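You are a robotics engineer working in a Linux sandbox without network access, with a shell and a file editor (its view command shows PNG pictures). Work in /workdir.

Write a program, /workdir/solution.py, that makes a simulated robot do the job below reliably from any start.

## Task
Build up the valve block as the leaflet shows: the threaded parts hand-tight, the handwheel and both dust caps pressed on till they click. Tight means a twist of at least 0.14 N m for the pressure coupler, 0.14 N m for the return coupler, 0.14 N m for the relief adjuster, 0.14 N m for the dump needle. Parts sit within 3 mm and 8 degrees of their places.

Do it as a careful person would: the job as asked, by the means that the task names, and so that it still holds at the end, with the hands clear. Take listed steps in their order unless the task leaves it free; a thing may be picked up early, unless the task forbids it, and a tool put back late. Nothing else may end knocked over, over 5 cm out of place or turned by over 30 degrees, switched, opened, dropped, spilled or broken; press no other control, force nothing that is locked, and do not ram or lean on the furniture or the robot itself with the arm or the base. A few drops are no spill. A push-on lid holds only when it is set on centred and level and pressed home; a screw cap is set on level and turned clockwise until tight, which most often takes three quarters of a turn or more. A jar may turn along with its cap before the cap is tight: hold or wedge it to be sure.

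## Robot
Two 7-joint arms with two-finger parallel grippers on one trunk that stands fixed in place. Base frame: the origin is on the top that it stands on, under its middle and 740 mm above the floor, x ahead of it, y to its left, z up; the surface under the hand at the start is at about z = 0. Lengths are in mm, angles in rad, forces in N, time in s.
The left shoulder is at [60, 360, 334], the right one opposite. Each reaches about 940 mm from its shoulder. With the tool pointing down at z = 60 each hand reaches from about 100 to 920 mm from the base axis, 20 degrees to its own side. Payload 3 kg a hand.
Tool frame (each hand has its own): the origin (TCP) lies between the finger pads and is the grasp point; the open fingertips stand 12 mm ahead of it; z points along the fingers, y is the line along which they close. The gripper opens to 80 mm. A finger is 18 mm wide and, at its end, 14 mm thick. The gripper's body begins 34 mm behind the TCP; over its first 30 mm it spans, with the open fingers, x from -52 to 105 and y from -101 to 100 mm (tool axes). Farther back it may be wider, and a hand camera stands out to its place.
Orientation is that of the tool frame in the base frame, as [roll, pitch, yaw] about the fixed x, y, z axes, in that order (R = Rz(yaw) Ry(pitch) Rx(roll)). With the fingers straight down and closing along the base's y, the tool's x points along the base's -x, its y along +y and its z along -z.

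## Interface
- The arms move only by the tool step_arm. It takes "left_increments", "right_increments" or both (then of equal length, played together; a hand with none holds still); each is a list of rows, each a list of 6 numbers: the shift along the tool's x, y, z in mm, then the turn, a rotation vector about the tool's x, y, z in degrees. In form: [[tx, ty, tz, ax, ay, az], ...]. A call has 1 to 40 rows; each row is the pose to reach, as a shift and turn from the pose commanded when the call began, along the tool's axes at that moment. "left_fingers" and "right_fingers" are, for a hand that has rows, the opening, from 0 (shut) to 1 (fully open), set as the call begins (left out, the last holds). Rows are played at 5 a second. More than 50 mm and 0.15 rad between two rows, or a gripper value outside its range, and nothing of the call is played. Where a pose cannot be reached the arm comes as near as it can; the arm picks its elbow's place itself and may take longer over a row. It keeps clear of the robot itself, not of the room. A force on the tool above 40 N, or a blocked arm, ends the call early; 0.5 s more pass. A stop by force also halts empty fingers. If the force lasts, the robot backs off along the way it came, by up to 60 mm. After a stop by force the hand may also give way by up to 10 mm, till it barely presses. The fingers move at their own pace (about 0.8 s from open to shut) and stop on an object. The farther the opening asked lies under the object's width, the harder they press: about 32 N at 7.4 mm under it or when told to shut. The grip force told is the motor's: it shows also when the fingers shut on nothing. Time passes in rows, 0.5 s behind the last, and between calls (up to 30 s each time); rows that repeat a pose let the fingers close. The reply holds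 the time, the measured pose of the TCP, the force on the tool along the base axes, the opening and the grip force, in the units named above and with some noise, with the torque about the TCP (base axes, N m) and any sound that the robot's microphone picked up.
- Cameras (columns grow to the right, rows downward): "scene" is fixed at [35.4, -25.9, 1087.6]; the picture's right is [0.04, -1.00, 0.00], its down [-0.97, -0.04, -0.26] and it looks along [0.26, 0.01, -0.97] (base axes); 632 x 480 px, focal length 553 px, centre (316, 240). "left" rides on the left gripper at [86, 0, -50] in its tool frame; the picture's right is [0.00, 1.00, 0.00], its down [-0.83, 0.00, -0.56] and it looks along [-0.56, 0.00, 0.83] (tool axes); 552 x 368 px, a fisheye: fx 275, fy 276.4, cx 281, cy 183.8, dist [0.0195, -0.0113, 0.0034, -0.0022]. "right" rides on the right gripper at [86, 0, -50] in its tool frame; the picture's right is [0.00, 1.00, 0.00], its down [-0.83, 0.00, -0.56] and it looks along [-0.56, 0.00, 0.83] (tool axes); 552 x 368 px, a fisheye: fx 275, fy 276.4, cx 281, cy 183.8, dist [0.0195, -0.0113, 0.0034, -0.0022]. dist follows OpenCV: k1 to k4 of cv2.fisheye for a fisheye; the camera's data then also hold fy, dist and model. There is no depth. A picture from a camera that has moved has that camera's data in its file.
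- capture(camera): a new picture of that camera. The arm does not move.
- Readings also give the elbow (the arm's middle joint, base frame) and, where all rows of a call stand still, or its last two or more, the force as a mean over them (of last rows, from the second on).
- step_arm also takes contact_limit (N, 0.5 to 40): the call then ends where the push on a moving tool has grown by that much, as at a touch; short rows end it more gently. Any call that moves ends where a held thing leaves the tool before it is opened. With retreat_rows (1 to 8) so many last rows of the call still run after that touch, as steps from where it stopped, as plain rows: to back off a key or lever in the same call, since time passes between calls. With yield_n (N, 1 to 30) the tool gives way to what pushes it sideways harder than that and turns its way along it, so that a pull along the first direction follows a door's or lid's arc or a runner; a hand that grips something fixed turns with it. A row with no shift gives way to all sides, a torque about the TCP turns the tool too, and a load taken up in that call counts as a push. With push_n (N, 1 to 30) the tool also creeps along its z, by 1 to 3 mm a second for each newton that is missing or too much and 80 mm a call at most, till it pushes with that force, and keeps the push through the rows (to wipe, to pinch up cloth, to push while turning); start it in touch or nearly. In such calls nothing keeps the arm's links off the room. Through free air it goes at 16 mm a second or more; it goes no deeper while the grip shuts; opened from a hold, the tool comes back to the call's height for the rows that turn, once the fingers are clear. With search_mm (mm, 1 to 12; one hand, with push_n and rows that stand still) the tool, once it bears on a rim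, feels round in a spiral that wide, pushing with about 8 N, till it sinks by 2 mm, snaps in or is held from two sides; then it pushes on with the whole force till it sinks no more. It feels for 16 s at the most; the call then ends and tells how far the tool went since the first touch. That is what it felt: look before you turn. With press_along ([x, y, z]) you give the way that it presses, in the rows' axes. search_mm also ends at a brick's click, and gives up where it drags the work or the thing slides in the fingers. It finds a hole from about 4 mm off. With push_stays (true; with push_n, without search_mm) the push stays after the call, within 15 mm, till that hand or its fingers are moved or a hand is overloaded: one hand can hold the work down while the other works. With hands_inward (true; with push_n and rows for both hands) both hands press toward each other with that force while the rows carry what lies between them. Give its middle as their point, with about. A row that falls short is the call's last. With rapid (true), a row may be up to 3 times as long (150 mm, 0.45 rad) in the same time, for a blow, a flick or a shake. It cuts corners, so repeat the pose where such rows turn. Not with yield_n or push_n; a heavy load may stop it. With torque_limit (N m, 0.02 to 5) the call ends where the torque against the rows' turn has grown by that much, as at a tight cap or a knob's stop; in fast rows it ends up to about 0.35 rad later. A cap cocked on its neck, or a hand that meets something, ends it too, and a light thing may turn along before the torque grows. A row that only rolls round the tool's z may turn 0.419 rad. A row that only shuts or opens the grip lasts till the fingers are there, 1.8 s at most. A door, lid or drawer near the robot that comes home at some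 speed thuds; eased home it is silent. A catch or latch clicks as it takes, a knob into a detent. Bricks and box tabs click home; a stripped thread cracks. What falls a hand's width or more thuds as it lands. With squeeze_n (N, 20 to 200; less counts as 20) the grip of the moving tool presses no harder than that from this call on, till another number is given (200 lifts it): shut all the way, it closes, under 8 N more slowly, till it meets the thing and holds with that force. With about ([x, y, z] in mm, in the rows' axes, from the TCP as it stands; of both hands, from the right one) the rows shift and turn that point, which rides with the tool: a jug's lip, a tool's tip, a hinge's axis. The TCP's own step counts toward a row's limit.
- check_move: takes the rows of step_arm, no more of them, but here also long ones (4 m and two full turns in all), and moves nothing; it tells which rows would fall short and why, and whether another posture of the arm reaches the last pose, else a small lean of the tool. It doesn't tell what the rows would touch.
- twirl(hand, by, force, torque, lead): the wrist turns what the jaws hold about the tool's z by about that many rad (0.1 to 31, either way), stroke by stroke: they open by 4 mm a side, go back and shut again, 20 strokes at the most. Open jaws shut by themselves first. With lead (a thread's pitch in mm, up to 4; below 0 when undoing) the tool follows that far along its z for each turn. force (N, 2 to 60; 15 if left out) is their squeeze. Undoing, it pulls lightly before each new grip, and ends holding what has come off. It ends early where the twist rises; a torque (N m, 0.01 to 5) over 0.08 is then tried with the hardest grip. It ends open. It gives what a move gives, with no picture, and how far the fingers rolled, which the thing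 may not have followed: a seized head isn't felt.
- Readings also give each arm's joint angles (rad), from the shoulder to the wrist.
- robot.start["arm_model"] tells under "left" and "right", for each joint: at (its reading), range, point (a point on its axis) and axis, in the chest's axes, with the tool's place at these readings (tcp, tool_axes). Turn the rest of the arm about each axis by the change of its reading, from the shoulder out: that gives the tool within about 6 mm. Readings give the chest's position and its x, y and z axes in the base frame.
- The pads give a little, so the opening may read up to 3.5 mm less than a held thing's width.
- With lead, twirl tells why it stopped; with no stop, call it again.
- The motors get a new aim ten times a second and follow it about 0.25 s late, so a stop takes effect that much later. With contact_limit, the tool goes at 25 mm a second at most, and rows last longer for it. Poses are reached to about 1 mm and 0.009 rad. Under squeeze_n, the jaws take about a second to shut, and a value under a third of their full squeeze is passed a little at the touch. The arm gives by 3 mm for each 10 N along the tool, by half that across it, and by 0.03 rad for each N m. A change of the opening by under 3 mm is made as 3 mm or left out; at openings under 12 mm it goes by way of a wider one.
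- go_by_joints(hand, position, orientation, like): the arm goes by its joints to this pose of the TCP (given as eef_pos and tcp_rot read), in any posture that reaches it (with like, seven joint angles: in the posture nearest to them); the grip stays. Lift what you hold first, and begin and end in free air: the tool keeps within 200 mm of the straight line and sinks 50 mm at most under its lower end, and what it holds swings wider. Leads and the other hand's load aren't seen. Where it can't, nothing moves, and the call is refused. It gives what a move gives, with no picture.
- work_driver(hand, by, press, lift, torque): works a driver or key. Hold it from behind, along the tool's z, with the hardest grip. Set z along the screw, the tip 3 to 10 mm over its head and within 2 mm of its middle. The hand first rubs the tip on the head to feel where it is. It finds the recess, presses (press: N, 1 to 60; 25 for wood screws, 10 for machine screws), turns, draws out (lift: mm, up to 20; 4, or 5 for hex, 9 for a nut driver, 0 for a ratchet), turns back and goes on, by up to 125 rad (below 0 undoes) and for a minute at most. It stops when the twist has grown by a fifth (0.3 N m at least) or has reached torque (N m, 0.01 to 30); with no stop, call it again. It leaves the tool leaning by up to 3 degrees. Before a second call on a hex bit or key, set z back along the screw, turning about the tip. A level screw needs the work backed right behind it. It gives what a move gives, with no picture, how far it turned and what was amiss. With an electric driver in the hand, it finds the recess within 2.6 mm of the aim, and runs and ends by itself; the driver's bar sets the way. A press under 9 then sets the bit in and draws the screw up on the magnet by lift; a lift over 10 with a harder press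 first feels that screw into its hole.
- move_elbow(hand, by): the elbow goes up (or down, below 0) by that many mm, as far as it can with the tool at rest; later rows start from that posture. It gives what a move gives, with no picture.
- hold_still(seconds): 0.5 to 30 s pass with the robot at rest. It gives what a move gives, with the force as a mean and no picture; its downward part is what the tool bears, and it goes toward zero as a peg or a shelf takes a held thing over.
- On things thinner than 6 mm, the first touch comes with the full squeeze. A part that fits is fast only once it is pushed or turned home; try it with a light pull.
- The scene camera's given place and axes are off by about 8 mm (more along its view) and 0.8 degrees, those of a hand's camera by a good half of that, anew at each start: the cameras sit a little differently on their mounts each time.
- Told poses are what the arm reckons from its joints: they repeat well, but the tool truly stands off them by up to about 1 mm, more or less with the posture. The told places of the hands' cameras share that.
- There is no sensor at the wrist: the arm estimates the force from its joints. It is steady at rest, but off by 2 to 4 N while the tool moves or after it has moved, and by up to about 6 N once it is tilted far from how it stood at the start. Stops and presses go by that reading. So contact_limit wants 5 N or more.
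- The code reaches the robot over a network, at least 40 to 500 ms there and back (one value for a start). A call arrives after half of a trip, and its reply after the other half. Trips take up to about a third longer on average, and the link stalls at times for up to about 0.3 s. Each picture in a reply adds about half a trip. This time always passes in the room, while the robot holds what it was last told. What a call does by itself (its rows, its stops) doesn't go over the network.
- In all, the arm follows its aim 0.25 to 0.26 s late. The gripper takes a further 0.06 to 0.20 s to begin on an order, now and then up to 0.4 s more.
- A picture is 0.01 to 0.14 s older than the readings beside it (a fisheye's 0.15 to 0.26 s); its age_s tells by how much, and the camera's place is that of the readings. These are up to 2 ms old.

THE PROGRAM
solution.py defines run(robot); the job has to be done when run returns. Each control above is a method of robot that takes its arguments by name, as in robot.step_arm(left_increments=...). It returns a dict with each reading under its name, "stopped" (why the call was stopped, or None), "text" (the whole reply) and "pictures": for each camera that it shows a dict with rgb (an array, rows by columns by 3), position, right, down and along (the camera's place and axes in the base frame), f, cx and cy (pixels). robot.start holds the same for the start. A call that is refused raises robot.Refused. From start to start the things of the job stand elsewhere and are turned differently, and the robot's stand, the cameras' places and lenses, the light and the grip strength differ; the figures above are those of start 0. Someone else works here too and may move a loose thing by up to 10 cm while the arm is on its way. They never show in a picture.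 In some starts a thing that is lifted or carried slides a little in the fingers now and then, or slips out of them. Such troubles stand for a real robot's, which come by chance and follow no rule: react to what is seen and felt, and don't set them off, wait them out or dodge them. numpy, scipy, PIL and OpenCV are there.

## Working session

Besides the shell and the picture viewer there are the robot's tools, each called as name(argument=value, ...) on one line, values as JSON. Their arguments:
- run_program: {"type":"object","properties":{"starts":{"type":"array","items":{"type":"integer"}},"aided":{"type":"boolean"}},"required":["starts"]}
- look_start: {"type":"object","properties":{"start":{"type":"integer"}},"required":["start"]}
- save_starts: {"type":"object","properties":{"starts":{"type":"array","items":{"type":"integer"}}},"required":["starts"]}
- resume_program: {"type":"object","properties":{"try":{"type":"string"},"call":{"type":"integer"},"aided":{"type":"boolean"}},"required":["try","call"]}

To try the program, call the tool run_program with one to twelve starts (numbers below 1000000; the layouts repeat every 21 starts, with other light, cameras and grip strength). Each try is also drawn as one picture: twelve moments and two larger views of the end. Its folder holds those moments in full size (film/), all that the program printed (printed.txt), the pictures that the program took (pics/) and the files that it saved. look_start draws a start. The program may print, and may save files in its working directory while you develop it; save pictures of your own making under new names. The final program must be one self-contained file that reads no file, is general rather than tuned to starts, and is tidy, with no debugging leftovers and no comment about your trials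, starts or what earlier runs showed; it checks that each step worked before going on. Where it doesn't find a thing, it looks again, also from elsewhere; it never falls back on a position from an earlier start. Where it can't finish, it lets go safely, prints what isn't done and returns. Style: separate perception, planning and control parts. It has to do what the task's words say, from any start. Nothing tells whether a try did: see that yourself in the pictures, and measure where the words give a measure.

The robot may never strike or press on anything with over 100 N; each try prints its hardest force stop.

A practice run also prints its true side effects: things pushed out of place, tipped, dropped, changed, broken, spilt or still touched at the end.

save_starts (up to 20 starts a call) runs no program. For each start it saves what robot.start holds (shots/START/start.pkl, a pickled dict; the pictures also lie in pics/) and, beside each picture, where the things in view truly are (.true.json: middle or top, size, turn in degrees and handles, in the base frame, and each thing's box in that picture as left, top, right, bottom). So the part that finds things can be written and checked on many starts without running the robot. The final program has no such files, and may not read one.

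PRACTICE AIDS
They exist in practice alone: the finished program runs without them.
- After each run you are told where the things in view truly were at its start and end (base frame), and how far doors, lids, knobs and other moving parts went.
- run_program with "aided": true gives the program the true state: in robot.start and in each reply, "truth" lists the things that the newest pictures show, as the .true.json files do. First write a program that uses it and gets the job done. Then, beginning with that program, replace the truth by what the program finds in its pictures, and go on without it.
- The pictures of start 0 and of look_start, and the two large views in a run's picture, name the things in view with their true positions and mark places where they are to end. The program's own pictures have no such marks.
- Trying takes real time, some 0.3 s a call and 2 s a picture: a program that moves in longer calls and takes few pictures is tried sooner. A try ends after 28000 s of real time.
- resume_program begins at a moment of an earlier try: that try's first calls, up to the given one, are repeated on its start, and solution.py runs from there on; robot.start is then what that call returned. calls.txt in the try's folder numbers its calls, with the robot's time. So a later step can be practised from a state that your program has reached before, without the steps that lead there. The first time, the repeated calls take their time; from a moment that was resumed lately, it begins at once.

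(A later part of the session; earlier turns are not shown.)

```bash
cd /workdir && cat src/40_kin.py
```

```text
# ======================================================================================
# Planning: the robot's body
# ======================================================================================

def rod(start, end, radius, count):
    """A row of spheres, each as x, y, z, radius."""
    return np.c_[np.linspace(start, end, count), np.full(count, radius)]


LINK_A = (0, 0, 0, 82.5, -82.5, 0, 88)       # modified Denavit-Hartenberg figures of an arm
LINK_D = (0, 0, 316, 0, 384, 0, 0)
LINK_TWIST = (0, -90, 90, 90, -90, 90, 90)
JOINT_SIGN = {"left": (-1, 1, -1, -1, -1, -1, -1), "right": (1, 1, 1, -1, 1, -1, 1)}
JOINT_ZERO = (0, 0, 0, 0, 0, np.pi, 0)
TOOL_LENGTH = 207.0
LINK_SPHERES = (
    np.r_[rod((0, -75, 0), (0, -30, 0), 58, 2), rod((0, -15, -65), (0, 0, -170), 58, 3)],
    np.r_[rod((0, 0, 30), (0, 0, 75), 58, 2), rod((0, -65, 15), (0, -170, 0), 58, 3)],
    np.r_[rod((0, 0, -110), (30, 10, -50), 58, 2), rod((82, 20, 0), (82, 60, 0), 55, 2)],
    np.r_[rod((0, 0, 20), (0, 0, 60), 55, 2), rod((-50, 50, 10), (-82, 95, 0), 58, 2)],
    np.r_[rod((0, 0, -230), (0, 35, -185), 56, 2), rod((0, 75, -145), (0, 95, -55), 36, 4),
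          rod((0, 45, 0), (0, 80, 0), 52, 2)],
    np.r_[[(0, 0, 0, 50)], rod((85, -10, 0), (85, 38, 0), 48, 2)],
    rod((0, 0, 45), (0, 0, 72), 47, 2),
)
HAND_SPHERES = np.r_[
    rod((0, -86, -50), (0, 86, -50), 17, 11), rod((0, -80, -68), (0, 80, -68), 24, 8),
    rod((0, -78, -88), (0, 78, -88), 25, 7), rod((-38, 0, -57), (-38, 0, -74), 19, 2),
    rod((0, -65, -130), (0, 65, -130), 28, 2), rod((35, 0, -92), (72, 0, -74), 9, 4),
    rod((93, -7, -62), (93, 7, -62), 20, 2)]
FINGER_SPHERES = np.r_[grid((-5, 0, 5), (4, 10), (8, 2), (4,)), grid((-3, 3), (7,), (-5,), (7,)),
                       [(0, 14, -14, 10), (0, 18, -27, 11)]]
FINGERTIP = 12.0
PAD_X, PAD_Z = (-8.5, 8.5), (-5.0, 11.0)     # where the pads bear, in the tool frame
CAMERA = Pose(np.array([86.0, 0.0, -50.0]), turn("y", -34) @ turn("z", 90))
ARM_MARGIN, HAND_MARGIN = 8.0, 3.0
OWN_BODY_MARGIN = 22.0                       # the arms refuse to come much nearer to each other,
FOLD_LIMIT = 3.11                            # and to fold a twisted forearm farther against the upper arm
BOUNDS = [box(level(0, 0), low, high) for low, high in (       # the bench, and how far the arms may swing out
    ((-2000, -2000, -900), (2000, 2000, 0)), ((-2000, -2000, 0), (-450, 2000, 2000)),
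    ((-2000, -2000, 0), (2000, -1000, 2000)), ((-2000, 1000, 0), (2000, 2000, 2000)))]


def gripper_spheres(*openings):
    """The hand and its fingers at these openings, in the tool frame."""
    finger = np.vstack([FINGER_SPHERES + (0, opening / 2, 0, 0) for opening in openings])
    return np.r_[HAND_SPHERES + (0, 0, 0, HAND_MARGIN), finger, finger * (1, -1, 1, 1)]


class Chain:
    """Kinematics of one arm, for many postures at once."""

    def __init__(self, hand, start):
        model = start["arm_model"][hand]
        self.sign = np.array(JOINT_SIGN[hand])
        self.low, self.high = np.array(model["range"]).T
        self.shoulder = np.array(model["point"][0]) + start["chest position"]
        self.twists = [turn("x", twist) for twist in LINK_TWIST]
        self.tool_turn = np.eye(3)
        self.tool_turn = self.frames([model["at"]])[1][0, 7].T @ nearest_rotation(np.array(model["tool_axes"]).T)

    def frames(self, postures):
        """Origins and axes of the seven links and of the tool."""
        angles = np.asarray(postures, float) * self.sign + JOINT_ZERO
        count = len(angles)
        origins, axes = np.empty((count, 8, 3)), np.empty((count, 8, 3, 3))
        p, R = np.tile(self.shoulder, (count, 1)), np.tile(np.eye(3), (count, 1, 1))
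        for j in range(7):
            R = (R.reshape(-1, 3) @ self.twists[j]).reshape(-1, 3, 3)
            p = p + LINK_A[j] * R[..., 0] + LINK_D[j] * R[..., 2]
            c, s = np.cos(angles[:, j, None]), np.sin(angles[:, j, None])
            R = np.stack([c * R[..., 0] + s * R[..., 1], c * R[..., 1] - s * R[..., 0], R[..., 2]], -1)
            origins[:, j], axes[:, j] = p, R
        origins[:, 7], axes[:, 7] = p + TOOL_LENGTH * R[..., 2], R @ self.tool_turn
        return origins, axes

    def tool(self, posture):
        origins, axes = self.frames([posture])
        return Pose(origins[0, 7], axes[0, 7])

    def spheres(self, postures, tool_spheres):
        """Centres (per posture), radii and link numbers of the spheres that cover arm and tool."""
        origins, axes = self.frames(postures)
        groups = [s + (0, 0, 0, ARM_MARGIN) for s in LINK_SPHERES] + [tool_spheres]
        centres = [origins[:, j, None] + s[:, :3] @ axes[:, j].transpose(0, 2, 1) for j, s in enumerate(groups)]
        links = np.concatenate([np.full(len(s), j) for j, s in enumerate(groups)])
        return np.concatenate(centres, 1), np.concatenate(groups)[:, 3], links

    def room(self, postures):
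        """How far the joint nearest to its end is from it."""
        return np.minimum(postures - self.low, self.high - postures).min(-1)

    def solve(self, p, R, seeds, steps=40, centring=0.3):
        """Postures near the seeds that bring the tool to these poses, and which of them do."""
        q = np.array(seeds, float)
        low, high = self.low + 0.03, self.high - 0.03
        for step in range(steps):
            origins, axes = self.frames(q)
            miss = np.c_[(p - origins[:, 7]) / 300,
                         Rotation.from_matrix(R @ axes[:, 7].transpose(0, 2, 1)).as_rotvec()]
            pivots = axes[:, :7, :, 2] * self.sign[:, None]
            jacobian = np.concatenate([np.cross(pivots, origins[:, 7:] - origins[:, :7]) / 300, pivots], 2)
            urge = np.clip(low + 0.5 - q, 0, None) - np.clip(q - high + 0.5, 0, None)
            urge *= centring * (step < steps - 6)
            free = np.ones_like(q)
            for _ in range(2):
                jt = jacobian * free[..., None]
                j = jt.transpose(0, 2, 1)
                pull = np.linalg.solve(j @ jt + 1e-3 * np.eye(6), miss[..., None] - j @ urge[..., None])
                change = urge * free + (jt @ pull)[..., 0]
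                free *= ~(((q <= low) & (change < 0)) | ((q >= high) & (change > 0)))
            change *= np.minimum(1, 0.5 / (np.abs(change).max(1, keepdims=True) + 1e-9))
            q = np.clip(q + change, low, high)
        return q, np.linalg.norm(miss, axis=1) < 0.003

    def raised(self, postures, heights):
        """Postures like these, with the tool about so much higher."""
        origins, axes = self.frames(postures)
        return self.solve(origins[:, 7] + np.outer(heights, UP), axes[:, 7], postures, 4)[0]

    def seeds(self, points):
        """Random postures that face these points roughly, elbow up."""
        towards = np.asarray(points) - self.shoulder
        count = len(towards)
        q = RANDOM.uniform((-0.7, -0.3, -0.7, 1.8, -2.6, -0.2, -3.3), (0.7, 0.8, 0.7, 2.9, 2.6, 1.3, 1.8), (count, 7))
        q[:, 0] += self.sign[0] * np.arctan2(towards[:, 1], towards[:, 0])
        q[:, 4] *= RANDOM.choice([0.2, 1.0], count)
        return np.clip(q, self.low + 0.1, self.high - 0.1)


def foot_solids(shoulder):
    """The fixed foot of an arm."""
    foot = level(shoulder[0], shoulder[1])
    return [cylinder(foot, 73, 0, 45), cylinder(foot, 66, 0, 90), cylinder(foot, 59, 0, 145),
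            box(foot, (-155, -97, 0), (25, 97, 16), 25), box(foot, (-145, -76, 0), (10, 76, 80), 25),
            box(foot, (-105, -62, 0), (0, 62, 120), 25)]


def guard_solids(shoulder):
    """The room round an arm's foot that the robot keeps its hands out of."""
    foot = level(shoulder[0], shoulder[1])
    return [box(foot, (-165, -100, 40), (100, 100, 90), 100), box(foot, (-127, -82, 90), (82, 82, 142), 82),
            cylinder(foot, 82, 142, 167)]


def mast_solids():
    """The camera mast between the arms."""
    foot = level(0, 0)
    return [cylinder(foot, 53, 0, 50), cylinder(foot, 45, 0, 68), cylinder(foot, 32, 0, 95),
            box(foot, (-110, -29, 91), (76, 29, 113), 6), cylinder(Pose(np.array([4.0, 0, 110]), turn("y", -13)), 20, 0, 900)]


class Space:
    """Where one arm may be: clear of the solids, the guards, the other arm and itself."""

    def __init__(self, chain, tool_spheres, solids, guards, other_arm):
        self.chain, self.tool_spheres, self.other_arm = chain, tool_spheres, other_arm
        self.solids, self.guards = BOUNDS + solids, guards

    def tightness(self, p, R):
        """What it costs that the tool comes near to things along each of these paths; infinite where it would touch.

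        At need the hand may use up most of its margin. The guards' bounds are known only to a few mm.
        """
        centres = p[:, :, None] + self.tool_spheres[:, :3] @ R.swapaxes(2, 3)
        radii, body = self.tool_spheres[:, 3], len(HAND_SPHERES)
        gaps = self._gaps(self.solids, centres, radii).min(1)
        used = -gaps[:, :body].min(1)
        guarded = self._gaps(self.guards, centres[:, :, :body], radii[:body]).min((1, 2))
        cost = 0.15 * (np.clip(1 - gaps / 9, 0, 1) ** 2).sum(1) + (used > 0) * (2 + 2 * used) + np.clip(8 - guarded, 0, 8)
        return np.where((used < HAND_MARGIN - 0.5) & (gaps[:, body:].min(1) > 0) & (guarded > 0), cost, np.inf)

    def gaps(self, postures):
        """For each posture the smallest gaps of each sort: the tool's to the solids and the guards, then the arm's."""
        centres, radii, links = self.chain.spheres(postures, self.tool_spheres)
        tool, outer, wrist, inner = links == 7, links >= 2, links >= 4, links <= 1
        forearm = np.flatnonzero(links == 4)[:5]
        other, other_radii = self.other_arm
        fold = postures[:, 3] - 0.3 * np.sin(postures[:, 4])
        return np.column_stack([
            self._gaps(self.solids, centres[:, tool], radii[tool]).min(1),
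            self._gaps(self.guards, centres[:, tool], radii[tool]).min(1),
            self._gaps(self.solids + self.guards, centres[:, outer & ~tool], radii[outer & ~tool]).min(1),
            400 * (FOLD_LIMIT - fold),
            self._between(centres[:, wrist], radii[wrist], centres[:, inner], radii[inner] + 12),
            self._between(centres[:, tool], radii[tool], centres[:, forearm], radii[forearm] - 20),
            self._between(centres[:, outer], radii[outer], other[None], other_radii + OWN_BODY_MARGIN)])

    @staticmethod
    def _gaps(solids, centres, radii):
        """Gaps between these spheres and the solids; those over 40 mm count as 40."""
        flat, radii = centres.reshape(-1, 3), np.broadcast_to(radii, centres.shape[:-1]).ravel()
        gaps, (x, y, z) = np.full(len(flat), 40.0), np.ascontiguousarray(flat.T)
        for solid in solids:
            extent, middle = np.abs(solid.pose.R) @ solid.half + 40, solid.pose.p
            near = np.flatnonzero(np.abs(z - middle[2]) - radii < extent[2])
            near = near[(np.abs(x[near] - middle[0]) - radii[near] < extent[0])
                        & (np.abs(y[near] - middle[1]) - radii[near] < extent[1])]
            if len(near):
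                gaps[near] = np.minimum(gaps[near], distance_to([solid], flat[near]) - radii[near])
        return gaps.reshape(centres.shape[:-1])

    @staticmethod
    def _between(a, a_radii, b, b_radii):
        squares = (a * a).sum(-1)[:, :, None] + (b * b).sum(-1)[:, None] - 2 * a @ b.transpose(0, 2, 1)
        return (np.sqrt(np.maximum(squares, 0)) - a_radii[:, None] - b_radii).min((1, 2))

    def _waypoints(self, ends, count, spread):
        """Random postures between two others, with the tool higher; a third of them with the elbow up."""
        chain, along = self.chain, np.clip(RANDOM.uniform(-0.3, 1.3, (count, 1)), 0, 1)
        shares = np.c_[1 - along, along]
        postures = shares @ ends + RANDOM.normal(0, spread, (count, 7)) * RANDOM.random((count, 1))
        postures = chain.raised(postures, RANDOM.uniform(0, 500 * spread, count))
        postures[::3, :4] = chain.seeds(shares[::3] @ chain.frames(ends)[0][:, 7])[:, :4]
        postures = np.r_[postures, chain.raised(np.tile(ends, (3, 1)), np.repeat((40, 90, 160), 2))]
        return np.clip(postures, chain.low + 0.06, chain.high - 0.06)

    def route(self, start, goal, margin, hints=()):
        """Postures from start to goal with straight, clear joint moves between them, or None."""
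        ends = np.array([start, goal])
        end_gaps = np.minimum(self.gaps(ends) - 1, margin)

        def free(postures):
            """The margin may shrink near an end to what that end itself has."""
            away = np.abs(postures[:, None] - ends).max(-1, keepdims=True)
            return (self.gaps(postures) >= np.minimum((end_gaps + 40 * away).min(1), margin)).all(1)

        def clear(a, b):
            return free(np.linspace(a, b, int(np.abs(b - a).max() / 0.035) + 2)).all()

        if clear(start, goal):
            return [goal]
        for count, spread in ((60, 0.2), (150, 0.35), (400, 0.7)):
            nodes = np.vstack([self._waypoints(ends, count, spread), *hints])
            nodes = np.r_[ends, nodes[free(nodes)]]
            cost = np.linalg.norm((nodes[:, None] - nodes) * (1, 1.3, 1, 1, 0.6, 0.6, 0.4), axis=2) + 0.2
            for end, share in product((0, 1), (0.5, 0.25, 0.75, 0.12, 0.38, 0.62)):
                linked = np.flatnonzero(cost[end])
                barred = linked[~free(ends[end] + share * (nodes[linked] - ends[end]))]
                cost[end, barred] = cost[barred, end] = 0
            checked = set()
            for _ in range(120):
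                before = dijkstra(cost, indices=0, return_predecessors=True)[1]
                if before[1] < 0:
                    break
                path = [1]
                while path[0] != 0:
                    path.insert(0, before[path[0]])
                for a, b in zip(path, path[1:]):
                    if (a, b) not in checked and not clear(nodes[a], nodes[b]):
                        cost[a, b] = cost[b, a] = 0
                        break
                    checked.add((a, b))
                else:
                    return list(nodes[path[1:]])
        return None
```

```bash
cd /workdir && cat src/45_plan.py
```

```text
# ======================================================================================
# Planning: viewpoints, grasps and the ways to them
# ======================================================================================

PARKED = np.array([-2.1, -0.1, 0.0, 1.9, 0.0, 1.3, -0.8])
YAWS = np.arange(-180, 180, 15)
WRIST_SPHERE = (0, 0, -200, 66)
RELEASE_GAP = 14.0                           # how much the fingers open to let go
BY_THE_ENDS = 7.0                            # what it costs to take a lying part by its two ends,
BY_RAKING = 7.0                              # and to let one finger draw a part to the middle of the wide open hand
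CRUISING = LOOSE_HEIGHT + 2                  # long moves keep over this height
STROKES = (120, 60)                          # these bring the pads back onto a hexagon's flats


def other(hand):
    return HANDS[1 - HANDS.index(hand)]


def lowest(pose, spheres):
    return (pose.apply(spheres[:, :3])[:, 2] - spheres[:, 3]).min()


def part_spheres(item):
    """Spheres that fill a part."""
    inset = min(item.kind.radius, item.kind.height / 2) * 0.8
    heights = np.linspace(inset, item.kind.height - inset, 2 + item.kind.height // 14)
    return np.c_[item.pose.apply(np.outer(heights, UP)), item.kind.radius_at(heights)]


def about(point, yaw):
    """A turn about the upright through a point."""
    return level(*point, yaw) @ level(*-point)


def pointing_down(place, yaw):
    return place @ Pose(np.zeros(3), turn("z", yaw) @ DOWN)


def stacked(paths):
    """The places and the rotations of the poses along equally long paths."""
    return np.array([[pose.p for pose in path] for path in paths]), np.array([[pose.R for pose in path] for path in paths])


def way_out(goal, direction, over, rise=40):
    """Tool poses from the goal outward, till the tool has risen so far and all of the hand is over this height."""
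    rise = max(rise, over - lowest(goal, np.r_[gripper_spheres(40), [WRIST_SPHERE]]))
    return [goal.shifted(direction * share * rise / direction[2]) for share in (0, 0.12, 0.3, 0.5, 0.75, 1)]


@dataclass
class Reach:
    """A way to a piece of work: by the joints to a posture in free air, then straight to the goal."""
    hand: str
    posture: np.ndarray
    path: list                               # tool poses, from the goal out to free air
    cost: float
    stroke: float = 0.0                      # how far the hand has room to turn at its work
    grasp: "Grasp" = None                    # how it takes a part there,
    targets: list = None                     # where that part is to go,
    onward: "Reach" = None                   # and one way to bring it there

    @property
    def goal(self):
        return self.path[0]

    @property
    def hover(self):
        return self.path[-1]


@dataclass
class Grasp:
    """Tool poses that hold a part in the same way, and differ by a turn about its axis."""
    part: Item
    tools: list
    width: float
    opening: float
    cost: float

    def fits(self, width):
        """Whether fingers that read this opening hold the part as meant; the pads give, a hexagon has corners."""
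        return -3.5 < width - self.width < 0.16 * self.width + 1

    def held(self, tool):
        """The part in the frame of one of the tool poses, once the closing fingers have centred it."""
        part = Item(self.part.kind, tool.inverse() @ self.part.pose)
        return Item(part.kind, part.pose.shifted((0, -part.centre[1], 0)))


@dataclass
class Target:
    """A pose for a held part, and the height over which it is to be brought there."""
    pose: Pose
    over: float
    cost: float


def bearing(kind, in_hand):
    """The radius of the band that the pads would meet, and over what length they would bear on it."""
    heights = np.arange(0.5, kind.height)
    x, _, z = in_hand.apply(np.outer(heights, UP)).T
    radii = kind.radius_at(heights)
    beyond = np.max([PAD_X[0] - x, x - PAD_X[1], PAD_Z[0] - z, z - PAD_Z[1]], 0)
    if beyond.min() > 0:
        return 0.0, 0
    radius = radii[beyond < 2.5].max()
    return radius, int(((beyond <= 0) & (radii > radius - 0.9)).sum())


def grasps(item, floor):
    """Ways to take a part that rests on a floor of this height; their angles differ a little from call to call."""
    kind, styles, found = item.kind, [], []
    heading, swerve = np.degrees(np.arctan2(item.pose.z[1], item.pose.z[0])), RANDOM.uniform(-5, 5)

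    def over_floor(point, yaw, pitch, aside=0):
        R = turn("z", yaw) @ turn("y", pitch + swerve * (pitch != 0)) @ DOWN
        tool = Pose(point - aside * R[:, 0], R)
        return tool.shifted(max(0, floor + 1.8 - lowest(tool, FINGER_SPHERES)) * UP)

    def spun(tool, step):
        """A standing part can be taken from all sides."""
        return [about(item.centre, yaw) @ tool for yaw in np.arange(swerve, 360 + swerve, step)] if item.stands else [tool]

    if item.stands:
        heights = np.array([0, 4, 8, 11, 14, -5]) + kind.grip
        for pitch, height, aside in grid((0, 15, -15, 25, -25, 35, 45, 55, 65), heights, (0, 3.5, -3.5, 6, -6)):
            tool = over_floor(item.centre + (height - kind.height / 2) * UP, 0, pitch, aside)
            styles.append((tool, abs(pitch) / 15 + abs(height - kind.grip) / 5 + abs(aside) / 3))
    else:
        for yaw, pitch, height in grid((0, 180), (-25, -15, 0, 15, 30, 45, 55), np.arange(6, kind.height + 5, 4)):
            styles.append((over_floor(item.pose.apply(height * UP), heading + yaw, pitch), abs(pitch) / 60 + abs(height - kind.grip) / 30))
    if abs(item.tilt - 90) < 12:
        for yaw, pitch in grid((90, -90), (-15, 0, 15, 30, 45)):
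            tool = over_floor(item.centre, heading + yaw, pitch)
            found.append(Grasp(item, [tool], kind.height, min(kind.height + 14, 80), BY_THE_ENDS + abs(pitch) / 30))
    for tool, cost in styles:
        radius, length = bearing(kind, tool.inverse() @ item.pose)
        if length >= 5:
            tools, cost = spun(tool, 15), cost + max(0, 12 - length) / 3
            found += [Grasp(item, tools, 2 * radius, 2.3 * radius + gap, cost + extra) for gap, extra in ((16, 0), (7, 2.5))]
            if kind.height < 2 * kind.radius or not item.stands:
                tools = [each for side in (-1, 1) for each in spun(tool @ level(0, side * (37.5 - kind.radius)), 6)]
                found.append(Grasp(item, tools, 2 * radius, 80, cost + BY_RAKING))
    return found


class Planner:
    """Works out where the arms are to go; it moves nothing."""

    def __init__(self, rig, bench):
        self.rig, self.bench = rig, bench

    def space(self, hand, opening, without=(), other_posture=PARKED):
        centres, radii, _ = self.rig.chains[other(hand)].spheres([other_posture], gripper_spheres(80))
        solids = self.rig.mast + self.rig.feet + self.bench.obstacles(without)
        return Space(self.rig.chains[hand], gripper_spheres(opening), solids, self.rig.guards, (centres[0], radii))

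    def airspace(self, hand, opening=80, held=None, other_posture=PARKED):
        """The space for long moves, which keeps over loose parts whether they are known or not."""
        space = self.space(hand, opening, (), other_posture)
        space.solids.append(box(level(0, 0), (-500, -1500, -10), (1500, 1500, CRUISING - 18)))
        space.solids += [item.hull().grown(8) for item in self.bench.loose + self.bench.fitted if item.top > CRUISING - 26]
        if held:
            space.tool_spheres = np.r_[space.tool_spheres, part_spheres(held)]
        return space

    def crowding(self, hand, postures):
        """How far the wrist comes within a hand's breadth of the other arm's column, where moves get refused."""
        centres, radii, links = self.rig.chains[hand].spheres(postures, gripper_spheres(0))
        gaps = np.linalg.norm(centres[:, links >= 4, :2] - self.rig.chains[other(hand)].shoulder[:2], axis=-1) - radii[links >= 4]
        return np.maximum(170 - gaps.min(1), 0)

    def effort(self, hand, postures):
        """What it costs to go to these postures and to work in them."""
        chain, moved = self.rig.chains[hand], np.abs(self.rig.posture(other(hand)) - PARKED).max() > 0.3
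        shunned = sum(np.abs(postures - posture)[:, :5].max(1) < 0.4 for posture in self.rig.refused[hand])
        elbow_aside = np.abs(np.sin(postures[:, 1]) * np.sin(postures[:, 2]))
        return (0.2 * np.linalg.norm(postures - self.rig.posture(hand), axis=1) + 0.3 * moved + 4 * shunned
                + self.crowding(hand, postures) / 40 + 3 * np.clip(elbow_aside - 0.4, 0, 1)
                + 5 * np.clip(0.35 - chain.room(postures), 0, 1) + 3 * np.clip(np.abs(postures[:, 4]) - 1.5, 0, 0.6))

    def reach(self, hand, space, paths, costs=0.0, seeds=6):
        """The best of these paths, which have equally many tool poses, that the arm can follow."""
        if not paths:
            return None
        chain = space.chain
        p, R = stacked(paths)
        cost = costs + space.tightness(p, R) + np.abs(p[:, 0, 1] - chain.shoulder[1]) / 900
        for pose in self.rig.barred:
            cost[(np.linalg.norm(p[:, 0] - pose.p, axis=1) < 5) & ((R[:, 0] * pose.R).sum((1, 2)) > 2.98)] = np.inf
        clear = np.flatnonzero(np.isfinite(cost))
        clear = clear[np.argsort(cost[clear])][:30]
        if not len(clear):
            return None
        seeds = max(seeds, 24 // len(clear))
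        which = np.repeat(clear, seeds)
        postures, cost = chain.seeds(p[which, 0]), cost[which]
        postures[::seeds] = self.rig.posture(hand)
        strain = np.zeros(len(which))
        for index in range(p.shape[1]):
            before = postures
            postures, good = chain.solve(p[which, index], R[which, index], before, *((8, 0.0) if index else ()))
            good &= (chain.room(postures) > 0.06) & ((np.abs(postures - before).max(1) < 0.5) | (index == 0))
            which, postures, cost, strain = which[good], postures[good], cost[good], strain[good]
            gap = space.gaps(postures)[:, 2:].min(1) if len(which) else strain
            strain = np.maximum(strain, 0.06 * np.clip(20 - gap, 0, 20) + self.effort(hand, postures))
            which, postures, cost, strain = which[gap > 0], postures[gap > 0], cost[gap > 0], strain[gap > 0]
            if not len(which):
                return None
        best = np.argmin(cost + strain)
        return Reach(hand, postures[best], paths[which[best]], (cost + strain)[best])

    def viewpoints(self, points, distance, times, most, hands=HANDS):
        """Poses from which each point is seen so many times, from differing sides and about so far."""
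        options = [option for hand in hands for option in self._camera_places(hand, points, distance, 90 + 8 * most)]
        if not options:
            return []
        cameras = [option.goal @ CAMERA for option in options]
        eyes = np.array([camera.p for camera in cameras])[:, None]
        local = np.array([camera.inverse().apply(points) for camera in cameras])
        across, downward = (np.degrees(np.arctan2(local[..., axis], local[..., 2])) for axis in (0, 1))
        quality = np.clip(3.2 - 2 * np.linalg.norm(local, axis=-1) / distance, 0, 1)
        quality *= (np.abs(across) < 46) & (np.abs(downward - 5) < 26)
        quality *= in_sight(self.rig.outline() + (self.bench.obstacles() if self.bench.leaflet else []), eyes, points)
        directions, costs = unit(points - eyes), np.array([option.cost for option in options])
        wanting, chosen = np.full(len(points), float(times)), []
        while len(chosen) < most:
            gains = np.minimum(quality, wanting).sum(1)
            best = np.argmax(gains / (3 + costs))
            if gains[best] < 0.05 * len(points) / most:
                break
            chosen.append(options[best])
            wanting = np.maximum(wanting - quality[best], 0)
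            novelty = np.minimum(np.linalg.norm(directions - directions[best], axis=-1) / 0.7, 1)
            quality = quality * np.where(quality[best] > 0, novelty, 1)
            costs = costs + [0.5 * (option.hand != options[best].hand) * (len(chosen) == 1) for option in options]
        return self._tour(chosen)

    def _camera_places(self, hand, points, distance, count):
        targets = points[RANDOM.integers(len(points), size=count)]
        azimuth, elevation = RANDOM.uniform(-180, 180, count), RANDOM.uniform(40, 88, count)
        R = turn("z", azimuth + RANDOM.normal(0, 12, count)) @ turn("y", np.clip(elevation - 62, -12, 25)) @ DOWN
        p = targets - distance * (turn("z", azimuth) @ turn("y", elevation))[:, :, 0] - R @ CAMERA.p
        p[:, 2] = np.maximum(p[:, 2], CRUISING + 18)
        space, which = self.airspace(hand), np.tile(np.arange(count), 2)
        seeds = space.chain.seeds(p[which])
        seeds[:, 4] = np.clip(seeds[:, 4], -0.5, 0.5)
        postures, good = space.chain.solve(p[which], R[which], seeds)
        good &= (space.chain.room(postures) > 0.12) & (space.gaps(postures).min(1) > 14) & (np.abs(postures[:, 4]) < 1.8)
        costs = self.effort(hand, postures) + np.abs(p[which, 1] - space.chain.shoulder[1]) / 400
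        return [Reach(hand, postures[i], [Pose(p[which[i]], R[which[i]])], costs[i]) for i in np.flatnonzero(good)]

    def _tour(self, reaches):
        """The reaches hand by hand, each time the nearest next."""
        tour = []
        for hand in sorted(HANDS, key=lambda hand: -np.abs(self.rig.posture(hand) - PARKED).max()):
            left, posture = [reach for reach in reaches if reach.hand == hand], self.rig.posture(hand)
            while left:
                tour.append(left.pop(int(np.argmin([np.linalg.norm(reach.posture - posture) for reach in left]))))
                posture = tour[-1].posture
        return tour

    def picking(self, hand, item, grasp):
        """The best way for this hand to one of the grasp's tool poses, and out again with the part."""
        space, paths, costs = self.space(hand, grasp.opening, [item]), [], []
        space.tool_spheres = gripper_spheres(*np.arange(grasp.opening, grasp.width, -25))
        roomy = np.isfinite(space.tightness(*stacked([[tool] for tool in grasp.tools])))
        if not roomy.any():
            return None
        spheres = part_spheres(item)
        rise = max(CRUISING - lowest(level(0, 0), spheres), 40)
        apart = [solid for solid in space.solids if (distance_to([solid], spheres[:, :3]) > spheres[:, 3] - 1).all()]
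        for tool in compress(grasp.tools, roomy):
            held = part_spheres(grasp.held(tool))
            for index, way in enumerate([UP] if tool.z[2] < -0.99 else [-tool.z, UP]):
                path = way_out(tool, way, CRUISING, rise)
                if (distance_to(apart, np.array([pose.apply(held[:, :3]) for pose in path])) > held[:, 3] - 1).all():
                    paths.append(path)
                    costs.append(0.3 * index)
        return self.reach(hand, space, paths, np.array(costs))

    def placing(self, hand, held, width, targets):
        """The best way to bring a held part to one of the targets, turned to any yaw."""
        away = held.pose.R.T @ UP
        in_hand = held.pose @ level(0, 0, 0, np.degrees(np.arctan2(away[1] * (abs(away[0]) > 0.2), away[0])))
        paths, costs = [], []
        for target in targets:
            part = Item(held.kind, target.pose)
            first = way_out(target.pose @ in_hand.inverse(), UP, max(target.over, part.top + 18), target.over - part.bottom)
            for spin in (about(part.centre, yaw) for yaw in YAWS):
                paths.append([spin @ tool for tool in first])
                costs.append(target.cost + (spin @ target.pose).z[0] + np.hypot(*target.pose.z[:2]))
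        return self.reach(hand, self.space(hand, width + RELEASE_GAP), paths, np.array(costs))

    def headroom(self):
        """The height from which the hand comes down to the ports."""
        return max([BLOCK.size[2]] + [item.top for item in self.bench.fitted]) + 25

    def seat_targets(self, step):
        """Where a part may be let go at its port. One that drops in may be let go higher at need."""
        lifts = (0, 4, 8, 13) if step.fastening == "none" else (0,)
        return [Target(self.bench.seat(step, step.entry + lift), self.headroom(), lift / 5) for lift in lifts]

    def free_targets(self, kind, tilt, avoid):
        """Roomy places to set a part down and take it anew, away from a place that did not serve."""
        spots = grid(range(300, 541, 30), range(-600, 601, 30), (0,))
        room = distance_to(self.rig.outline() + self.bench.obstacles(), spots + 10 * UP)
        far = np.linalg.norm(spots - self.bench.block.p, axis=1)
        cost = np.clip(110 - room, 0, None) / 20 + far / 300 + 9 * (np.linalg.norm(spots - avoid, axis=1) < 50)
        chosen = []
        for _ in range(3):
            chosen.append(Target(kind.resting(spots[cost.argmin()] + UP, 0, tilt), CRUISING, cost.min()))
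            cost = cost + 9 * (np.linalg.norm(spots - spots[cost.argmin()], axis=1) < 120)
        return chosen

    def board_targets(self, kind, tilt):
        """Places near the boards' edges, where the hand can come in lower than on the bench."""
        return [Target(kind.resting(self.bench.place(board).apply((x, y, board.size[2] + 1)), 0, tilt), CRUISING, 2)
                for board in (POPPET_BOARD, COUPLER_BOARD)
                for x, y in ((0, board.size[1] - 16), (0, 16 - board.size[1]))]

    def transfer(self, item, targets):
        """The best pick of a part from which the same hand can set it at one of the targets, or None."""
        best, floor = None, self.bench.floor(item.centre[None])[0]
        ends = [item, item.reversed()] if item.kind.reversible and item.tilt > 35 else [item]
        hands = sorted(HANDS, key=lambda hand: abs(self.rig.chains[hand].shoulder[1] - item.centre[1]))
        for grasp in sorted((grasp for end in ends for grasp in grasps(end, floor)), key=lambda grasp: grasp.cost):
            for hand in hands:
                budget = (best.cost if best else np.inf) - grasp.cost
                pick = self.picking(hand, item, grasp) if budget > 3 else None
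                if pick and pick.cost < budget - 1:
                    place = self.placing(hand, grasp.held(pick.goal), grasp.width, targets)
                    if place and pick.cost + place.cost < budget:
                        best = replace(pick, cost=grasp.cost + pick.cost + place.cost, grasp=grasp, targets=targets, onward=place)
        return best

    def fetching(self, item, seats):
        """A transfer to a part's seat, or to a handier place first where that is much the easier."""
        direct = self.transfer(item, seats)
        detour = None if direct and direct.cost < 11 else self.restaging(item)
        return direct if direct and not (detour and detour.cost + 5 < direct.cost) else detour

    def restaging(self, item):
        """A transfer that brings a part nearer to standing upright where both hands can get at it."""
        kind, lying = item.kind, 90 + item.kind.lean
        if item.tilt < 35:
            return self.transfer(item, self.free_targets(kind, 0, item.centre))
        if item.tilt > 145:
            return self.transfer(item, self.free_targets(kind, lying, item.centre) + self.board_targets(kind, lying))
        return self.transfer(item, self.free_targets(kind, lying, item.centre))

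    def hindrance(self, item):
        """The nearest loose part that may keep the hands from this one, and that can itself be moved."""
        near = sorted(self.bench.loose, key=lambda part: np.linalg.norm(part.centre - item.centre))
        return next((part for part in near if 0 < np.linalg.norm(part.centre - item.centre) < 140 and self.restaging(part)), None)

    def _at_port(self, step, opening, paths):
        reaches = [self.reach(hand, self.space(hand, opening, self.bench.stack(step)), paths) for hand in HANDS]
        return min(filter(None, reaches), key=lambda reach: reach.cost, default=None)

    def turning(self, step):
        """A way to a threaded part in its port with room for a stroke, which ends at the path's start."""
        for stroke, lift in product(STROKES, (0, 2)):
            tool = self.bench.seat(step, step.home + step.kind.grip + lift)
            paths = [[pointing_down(tool, yaw - back) for back in np.arange(stroke, 0, -10)]
                     + way_out(pointing_down(tool, yaw), UP, self.headroom()) for yaw in range(-180, 180, 10)]
            reach = self._at_port(step, step.kind.twirl_opening, paths)
            if reach:
                return replace(reach, stroke=stroke)
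        return None

    def touching(self, step):
        """A way for the fingers down onto the top of a part in its port, and to both sides of one that drops in."""
        tool = self.bench.seat(step, max(step.home + step.kind.height + 1, BLOCK.size[2] + FINGERTIP + 2.5))
        opening = (2 * step.kind.radius + 12) * (step.fastening == "none")
        return self._at_port(step, opening, [way_out(pointing_down(tool, yaw), UP, self.headroom()) for yaw in YAWS])
```

```bash
cd /workdir && cat src/50_rig.py src/60_look.py
```

```text
# ======================================================================================
# Control: the robot's moves and readings
# ======================================================================================

class Slipped(Trouble):
    """The part that was held has left the fingers."""


class Blocked(Trouble):
    """The arm cannot go where it was to go; it stands in free air."""


class Rig:
    """The robot's controls, in terms of poses in the base frame."""

    def __init__(self, robot):
        self.robot, self.reply, self.sounds = robot, robot.start, ""
        self.chains = {hand: Chain(hand, robot.start) for hand in HANDS}
        self.mounts = {hand: CAMERA for hand in HANDS}
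        self.aims = {hand: self.pose(hand) for hand in HANDS}        # rows count from the pose last commanded
        self.passed = {hand: [] for hand in HANDS}
        self.refused = {hand: [] for hand in HANDS}                  # postures that the arms could not go to
        self.barred = []                                             # tool poses that they could not follow a path to
        self.mast = mast_solids()
        self.feet = [solid for chain in self.chains.values() for solid in foot_solids(chain.shoulder)]
        self.guards = [solid for chain in self.chains.values() for solid in guard_solids(chain.shoulder)]

    def outline(self):
        """The parts of the robot that never move out of a camera's way."""
        return self.mast + self.feet + [cylinder(level(*chain.shoulder[:2]), 65, 140, 400) for chain in self.chains.values()]

    def pose(self, hand):
        return Pose(np.array(self.reply[f"{hand}_eef_pos"], float),
                    Rotation.from_euler("xyz", self.reply[f"{hand}_tcp_rot"]).as_matrix())

    def posture(self, hand):
        return np.array(self.reply[f"{hand}_joint angles"], float)

    def width(self, hand):
        return self.reply[f"{hand}_width"]

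    def ask(self, control, **arguments):
        """Call one of the robot's controls, and note what it heard."""
        try:
            reply = getattr(self.robot, control)(**arguments)
        except self.robot.Refused as refusal:
            raise Blocked(f"the robot refused: {refusal}") from None
        self.sounds += str(reply.get("heard", ""))
        return reply

    def order(self, control, **arguments):
        """Give one order. Returns why it was stopped, or an empty text."""
        self.reply = self.ask(control, **arguments)
        stop = self.reply["stopped"] or ""
        if "left the tool" in stop:
            self.aims = {hand: self.pose(hand) for hand in HANDS}
            raise Slipped("the part slipped out of the fingers")
        return stop

    def travel(self, hand, space, posture):
        """Go to a posture by the joints, round whatever is in the way."""
        trouble = Blocked("found no clear way for the arm")
        for margin, stride in ((15, 1.6), (25, 0.6), (6, 0.6)):
            route = space.route(self.posture(hand), posture, margin, self.passed[hand][-12:])
            try:
                for waypoint in route or ():
                    self._stride(hand, waypoint, stride)
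                if route:
                    return
            except Blocked as refusal:
                trouble = refusal
        self.refused[hand].append(posture)
        raise trouble

    def _stride(self, hand, goal, stride):
        self.passed[hand].append(self.posture(hand))
        postures = np.linspace(self.posture(hand), goal, int(np.abs(goal - self.posture(hand)).max() / stride) + 2)
        for before, posture in zip(postures, postures[1:]):
            stop = self._by_joints(hand, posture)
            if stop:
                self.refused[hand].append(goal)
                self._by_joints(hand, before)
                raise Trouble(stop)

    def _by_joints(self, hand, posture):
        tool = self.chains[hand].tool(posture)
        stop = self.order("go_by_joints", hand=hand, position=tool.p.tolist(), like=posture.tolist(),
                          orientation=Rotation.from_matrix(tool.R).as_euler("xyz").tolist())
        self.aims[hand] = self.pose(hand) if stop else tool
        return stop

    def check(self, hand, path):
        """Asks whether the tool can follow these poses from where it stands."""
        rows = [figures_of(self.aims[hand].inverse() @ pose).tolist() for pose in path]
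        if "fall short" in self.ask("check_move", **{f"{hand}_increments": rows})["text"]:
            self.barred.append(path[-1])
            raise Blocked("the hand would fall short of its work")

    def glide(self, hand, goal, pace=15.0, opening=None, **options):
        """Move the tool straight to a pose, by `pace` mm a row. Returns why it stopped short, if it did."""
        start = self.aims[hand]
        whole = figures_of(start.inverse() @ goal)
        count = 1 + int(max(np.linalg.norm(whole[:3]) / pace, np.linalg.norm(whole[3:]) / 8))
        stop = self._rows(hand, np.outer(np.linspace(0, 1, min(count, 40) + 1)[1:], whole), opening, **options)
        share = figures_of(start.inverse() @ self.pose(hand)) @ whole / max(whole @ whole, 1e-6) if stop else 1
        self.aims[hand] = start @ nudged(np.clip(share, 0, 1) * whole)
        return stop

    def lower(self, hand, goal, above, pace, limit):
        """Brings the tool from so far above down to a pose, making up on the way for how it lags behind its aim.

        It stops where it meets a force over the limit. Returns how far above the goal it ends.
        """
        lag = np.zeros(3)
        for point in (goal.shifted(above + 7 * unit(above)), goal.shifted(above)):
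            self.glide(hand, point.shifted(lag), 8)
            lag += np.clip(point.p - self.pose(hand).p, -1, 1)
        self.glide(hand, goal.shifted(lag), pace, contact_limit=limit)
        return (self.pose(hand).p - goal.p) @ unit(above)

    def fingers(self, hand, opening):
        """Open or shut the fingers, with the tool at rest. Returns the opening that they come to."""
        self._rows(hand, np.zeros((1, 6)), opening)
        return self.width(hand)

    def roll_to(self, hand, R):
        """Turn the tool about its own axis till it stands like this."""
        angle = figures_of(Pose(np.zeros(3), self.aims[hand].R.T @ R))[5]
        self._rows(hand, np.outer(np.linspace(0, angle, int(abs(angle) / 23) + 2)[1:], np.eye(6)[5]), None)
        self.aims[hand] = self.aims[hand] @ level(0, 0, 0, angle)

    def twirl(self, hand, angle):
        """Turn what stands between the fingers along its thread, and let go. Returns why it stopped, if it did."""
        start = self.aims[hand]
        stop = self.order("twirl", hand=hand, by=np.radians(angle), force=25, torque=TIGHT, lead=THREAD_PITCH)
        roll = figures_of(start.inverse() @ self.pose(hand))[5]
        self.aims[hand] = start @ level(0, 0, THREAD_PITCH * roll / 360, roll)
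        return stop

    def _rows(self, hand, rows, opening, **options):
        if opening is not None:
            options[f"{hand}_fingers"] = float(np.clip(opening / 80, 0, 1))
        return self.order("step_arm", **{f"{hand}_increments": rows.tolist()}, **options)

    def view(self, hand):
        self.order("hold_still", seconds=0.5)
        picture = self.ask("capture", camera=hand)["pictures"][hand]
        return View(hand, picture, self.pose(hand), self.mounts[hand], self.width(hand))


class Arms:
    """Brings a hand to its work and back; the other arm is parked meanwhile."""

    def __init__(self, rig, plan):
        self.rig, self.plan = rig, plan

    def rise(self, height):
        for hand in HANDS:
            tool = self.rig.pose(hand)
            if tool.p[2] < height:
                self.rig.glide(hand, tool.shifted((height - tool.p[2]) * UP), 25)

    def park(self, hand):
        if np.abs(self.rig.posture(hand) - PARKED).max() > 0.3:
            self.rig.travel(hand, self.plan.airspace(hand, 80, None, self.rig.posture(other(hand))), PARKED)

    def go(self, reach, held=None):
        self.park(other(reach.hand))
        self.rig.travel(reach.hand, self.plan.airspace(reach.hand, self.rig.width(reach.hand), held), reach.posture)

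    @contextmanager
    def at(self, planning, held=None):
        """The hand hovers over its work, and comes back there however the work ends.

        planning() searches for a reach at random; it is asked anew where it finds none, or one that the arm refuses.
        """
        for _ in range(8):
            reach = planning() or planning()
            if not reach:
                raise Blocked("found no room for the hand at its work")
            with suppress(Blocked):
                self.go(reach, held)
                self.rig.check(reach.hand, reach.path[::-1])
                break
        else:
            raise Blocked("found no way for the hand to its work")
        try:
            yield reach
        finally:
            self.rig.glide(reach.hand, reach.hover, 10)


# ======================================================================================
# Control: looking round
# ======================================================================================

class Lost(Trouble):
    """A part is nowhere to be found."""


class Lookout:
    """Takes the cameras to where they are needed, and keeps what is known of the bench up to date."""

    def __init__(self, arms):
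        self.arms, self.rig, self.plan, self.bench = arms, arms.rig, arms.plan, arms.plan.bench
        self.trail = []                      # where parts were last seen or held before they went missing

    def watch(self, points, distance, times, most, hands=HANDS):
        """Views of these points; from farther off where the arms cannot get so near."""
        views = []
        for factor in (1, 1.4, 1.9):
            for reach in self.plan.viewpoints(points, factor * distance, times, most, hands):
                with suppress(Trouble):
                    self.arms.go(reach)
                    if self.rig.width(reach.hand) < 75:
                        self.rig.fingers(reach.hand, 80)
                    views.append(self.rig.view(reach.hand))
            if len(views) >= 2:
                break
        return views

    def clues(self, views, wary=True):
        if not views:
            raise Blocked("cannot bring a camera to where it is needed")
        return [Clues(view, self.bench, self.rig.outline(), wary) for view in views]

    def find_fixtures(self):
        """Finds the block and the leaflet, and calibrates the cameras on the block and the boards."""
        bench, views = self.bench, []
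        for _ in range(3):
            bench.leaflet = None
            views += self.watch(grid(range(150, 701, 50), range(-500, 501, 50), (40,)), 520, 2, 4)
            bench.block = find_block(views)
            if bench.block:
                calibrate(views, bench, self.rig.mounts)
                bench.leaflet = find_leaflet(views, bench.block)
            if bench.leaflet:
                holes = np.array([hole.pose.p + 2 * UP for hole in bench.holes()])
                close = [view for hand, side in zip(HANDS, (1, -1))
                         for view in self.watch(holes[side * (holes[:, 1] - bench.block.p[1]) > -100], 180, 4, 6, [hand])]
                if calibrate(views + close, bench, self.rig.mounts) > 0.7:
                    bench.leaflet = find_leaflet(views + close, bench.block) or bench.leaflet
                    return close
        raise Trouble("cannot find the valve block and its leaflet")

    def places(self, low, high, spacing):
        """Points just over the bench, between these corners, where a part could be."""
        first, last = self.bench.block.p + WORK_AREA
        low, high = np.maximum(low, first), np.minimum(high, last)
        points = grid(*(np.arange(a + (b - a) % spacing / 2, b, spacing) for a, b in zip(low[:2], high[:2])), (0,))
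        points[:, 2] = self.bench.floor(points) + 12
        return points[distance_to(self.rig.outline() + self.bench.stand(), points) > 10]

    def survey(self, views=()):
        """Finds all loose parts afresh."""
        low, high = self.bench.block.p + WORK_AREA
        clues = self.clues([*views, *self.watch(self.places(low, high, 40), 270, 2, 20)])
        self.bench.loose.clear()
        review(clues, self.bench)
        discover(clues, self.bench, low, high)

    def search(self, kind):
        """Looks for a missing part: round where it was last, then everywhere."""
        for spot, radius in [(spot, 120) for spot in self.trail[:-3:-1]] + [(spot, 240) for spot in self.trail[-1:]]:
            clues = self.clues(self.watch(self.places(spot - radius, spot + radius, 30), 230, 3, radius // 24))
            review(clues, self.bench)
            discover(clues, self.bench, spot - radius, spot + radius)
            if any(item.kind is kind for item in self.bench.loose):
                return
        self.survey()

    def inspect(self, item):
        """Looks at a loose part from close by. Returns it as it is seen there, or None, and the clues."""
        points = self.places(item.centre - 45, item.centre + 45, 30)
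        top = np.r_[item.centre[:2], item.top + 1]
        clues = self.clues(self.watch(np.r_[points, [top] * 5], 160, 2, 2))
        self.bench.loose.remove(item)
        review(clues, self.bench)
        unclaimed = deepcopy(clues)
        discover(clues, self.bench, item.centre - 30, item.centre + 30)
        there = [seen for seen in self.bench.loose if seen.kind is item.kind and np.linalg.norm(seen.centre - item.centre) < 25]
        return (there[-1] if there else None), unclaimed

    def locate(self, kind):
        """A loose part of this kind, just seen from close by, and the clues that show it."""
        for searches in range(SEARCHES + 1):
            if searches:
                self.search(kind)
            for _ in range(3):
                best = max((item for item in self.bench.loose if item.kind is kind), key=lambda item: item.match, default=None)
                if best:
                    item, clues = self.inspect(best)
                    if item:
                        return item, clues
                    self.trail.append(best.centre)
        raise Lost(f"cannot find the {kind.name}")

    def lose(self, item):
        """Notes that a loose part has left its place."""
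        self.bench.loose.remove(item)
        self.trail.append(item.centre)

    def confirm(self, hand, item, clues):
        """A part that is about to be picked, as these clues and a last view from the hand over it show it."""
        last, = self.clues([self.rig.view(hand)], clues[0].wary)
        for known in self.bench.loose + self.bench.fitted:
            if known is not item:
                last.claim(known)
        seen = refit([last], item)
        if seen.match < 0 or (seen.match > CLEAR_MATCH and np.linalg.norm(seen.centre - item.centre) > 3.5):
            self.lose(item)
            raise Trouble(f"the {item.kind.name} is no longer where it was")
        return refit(clues + [last], item)

    def examine(self, item):
        """Finds out how a part stands that is known to be on its port. Returns the clues that show it."""
        points = item.centre + grid((-15, 15), (-15, 15), (item.kind.height / 2,))
        clues = self.clues(self.watch(points, 150, 2, 2), False)
        item.pose = fit_part(clues, item, SLIDE, ((2, 4), (0.8, 1), (0.4, 1))).pose
        return clues
```

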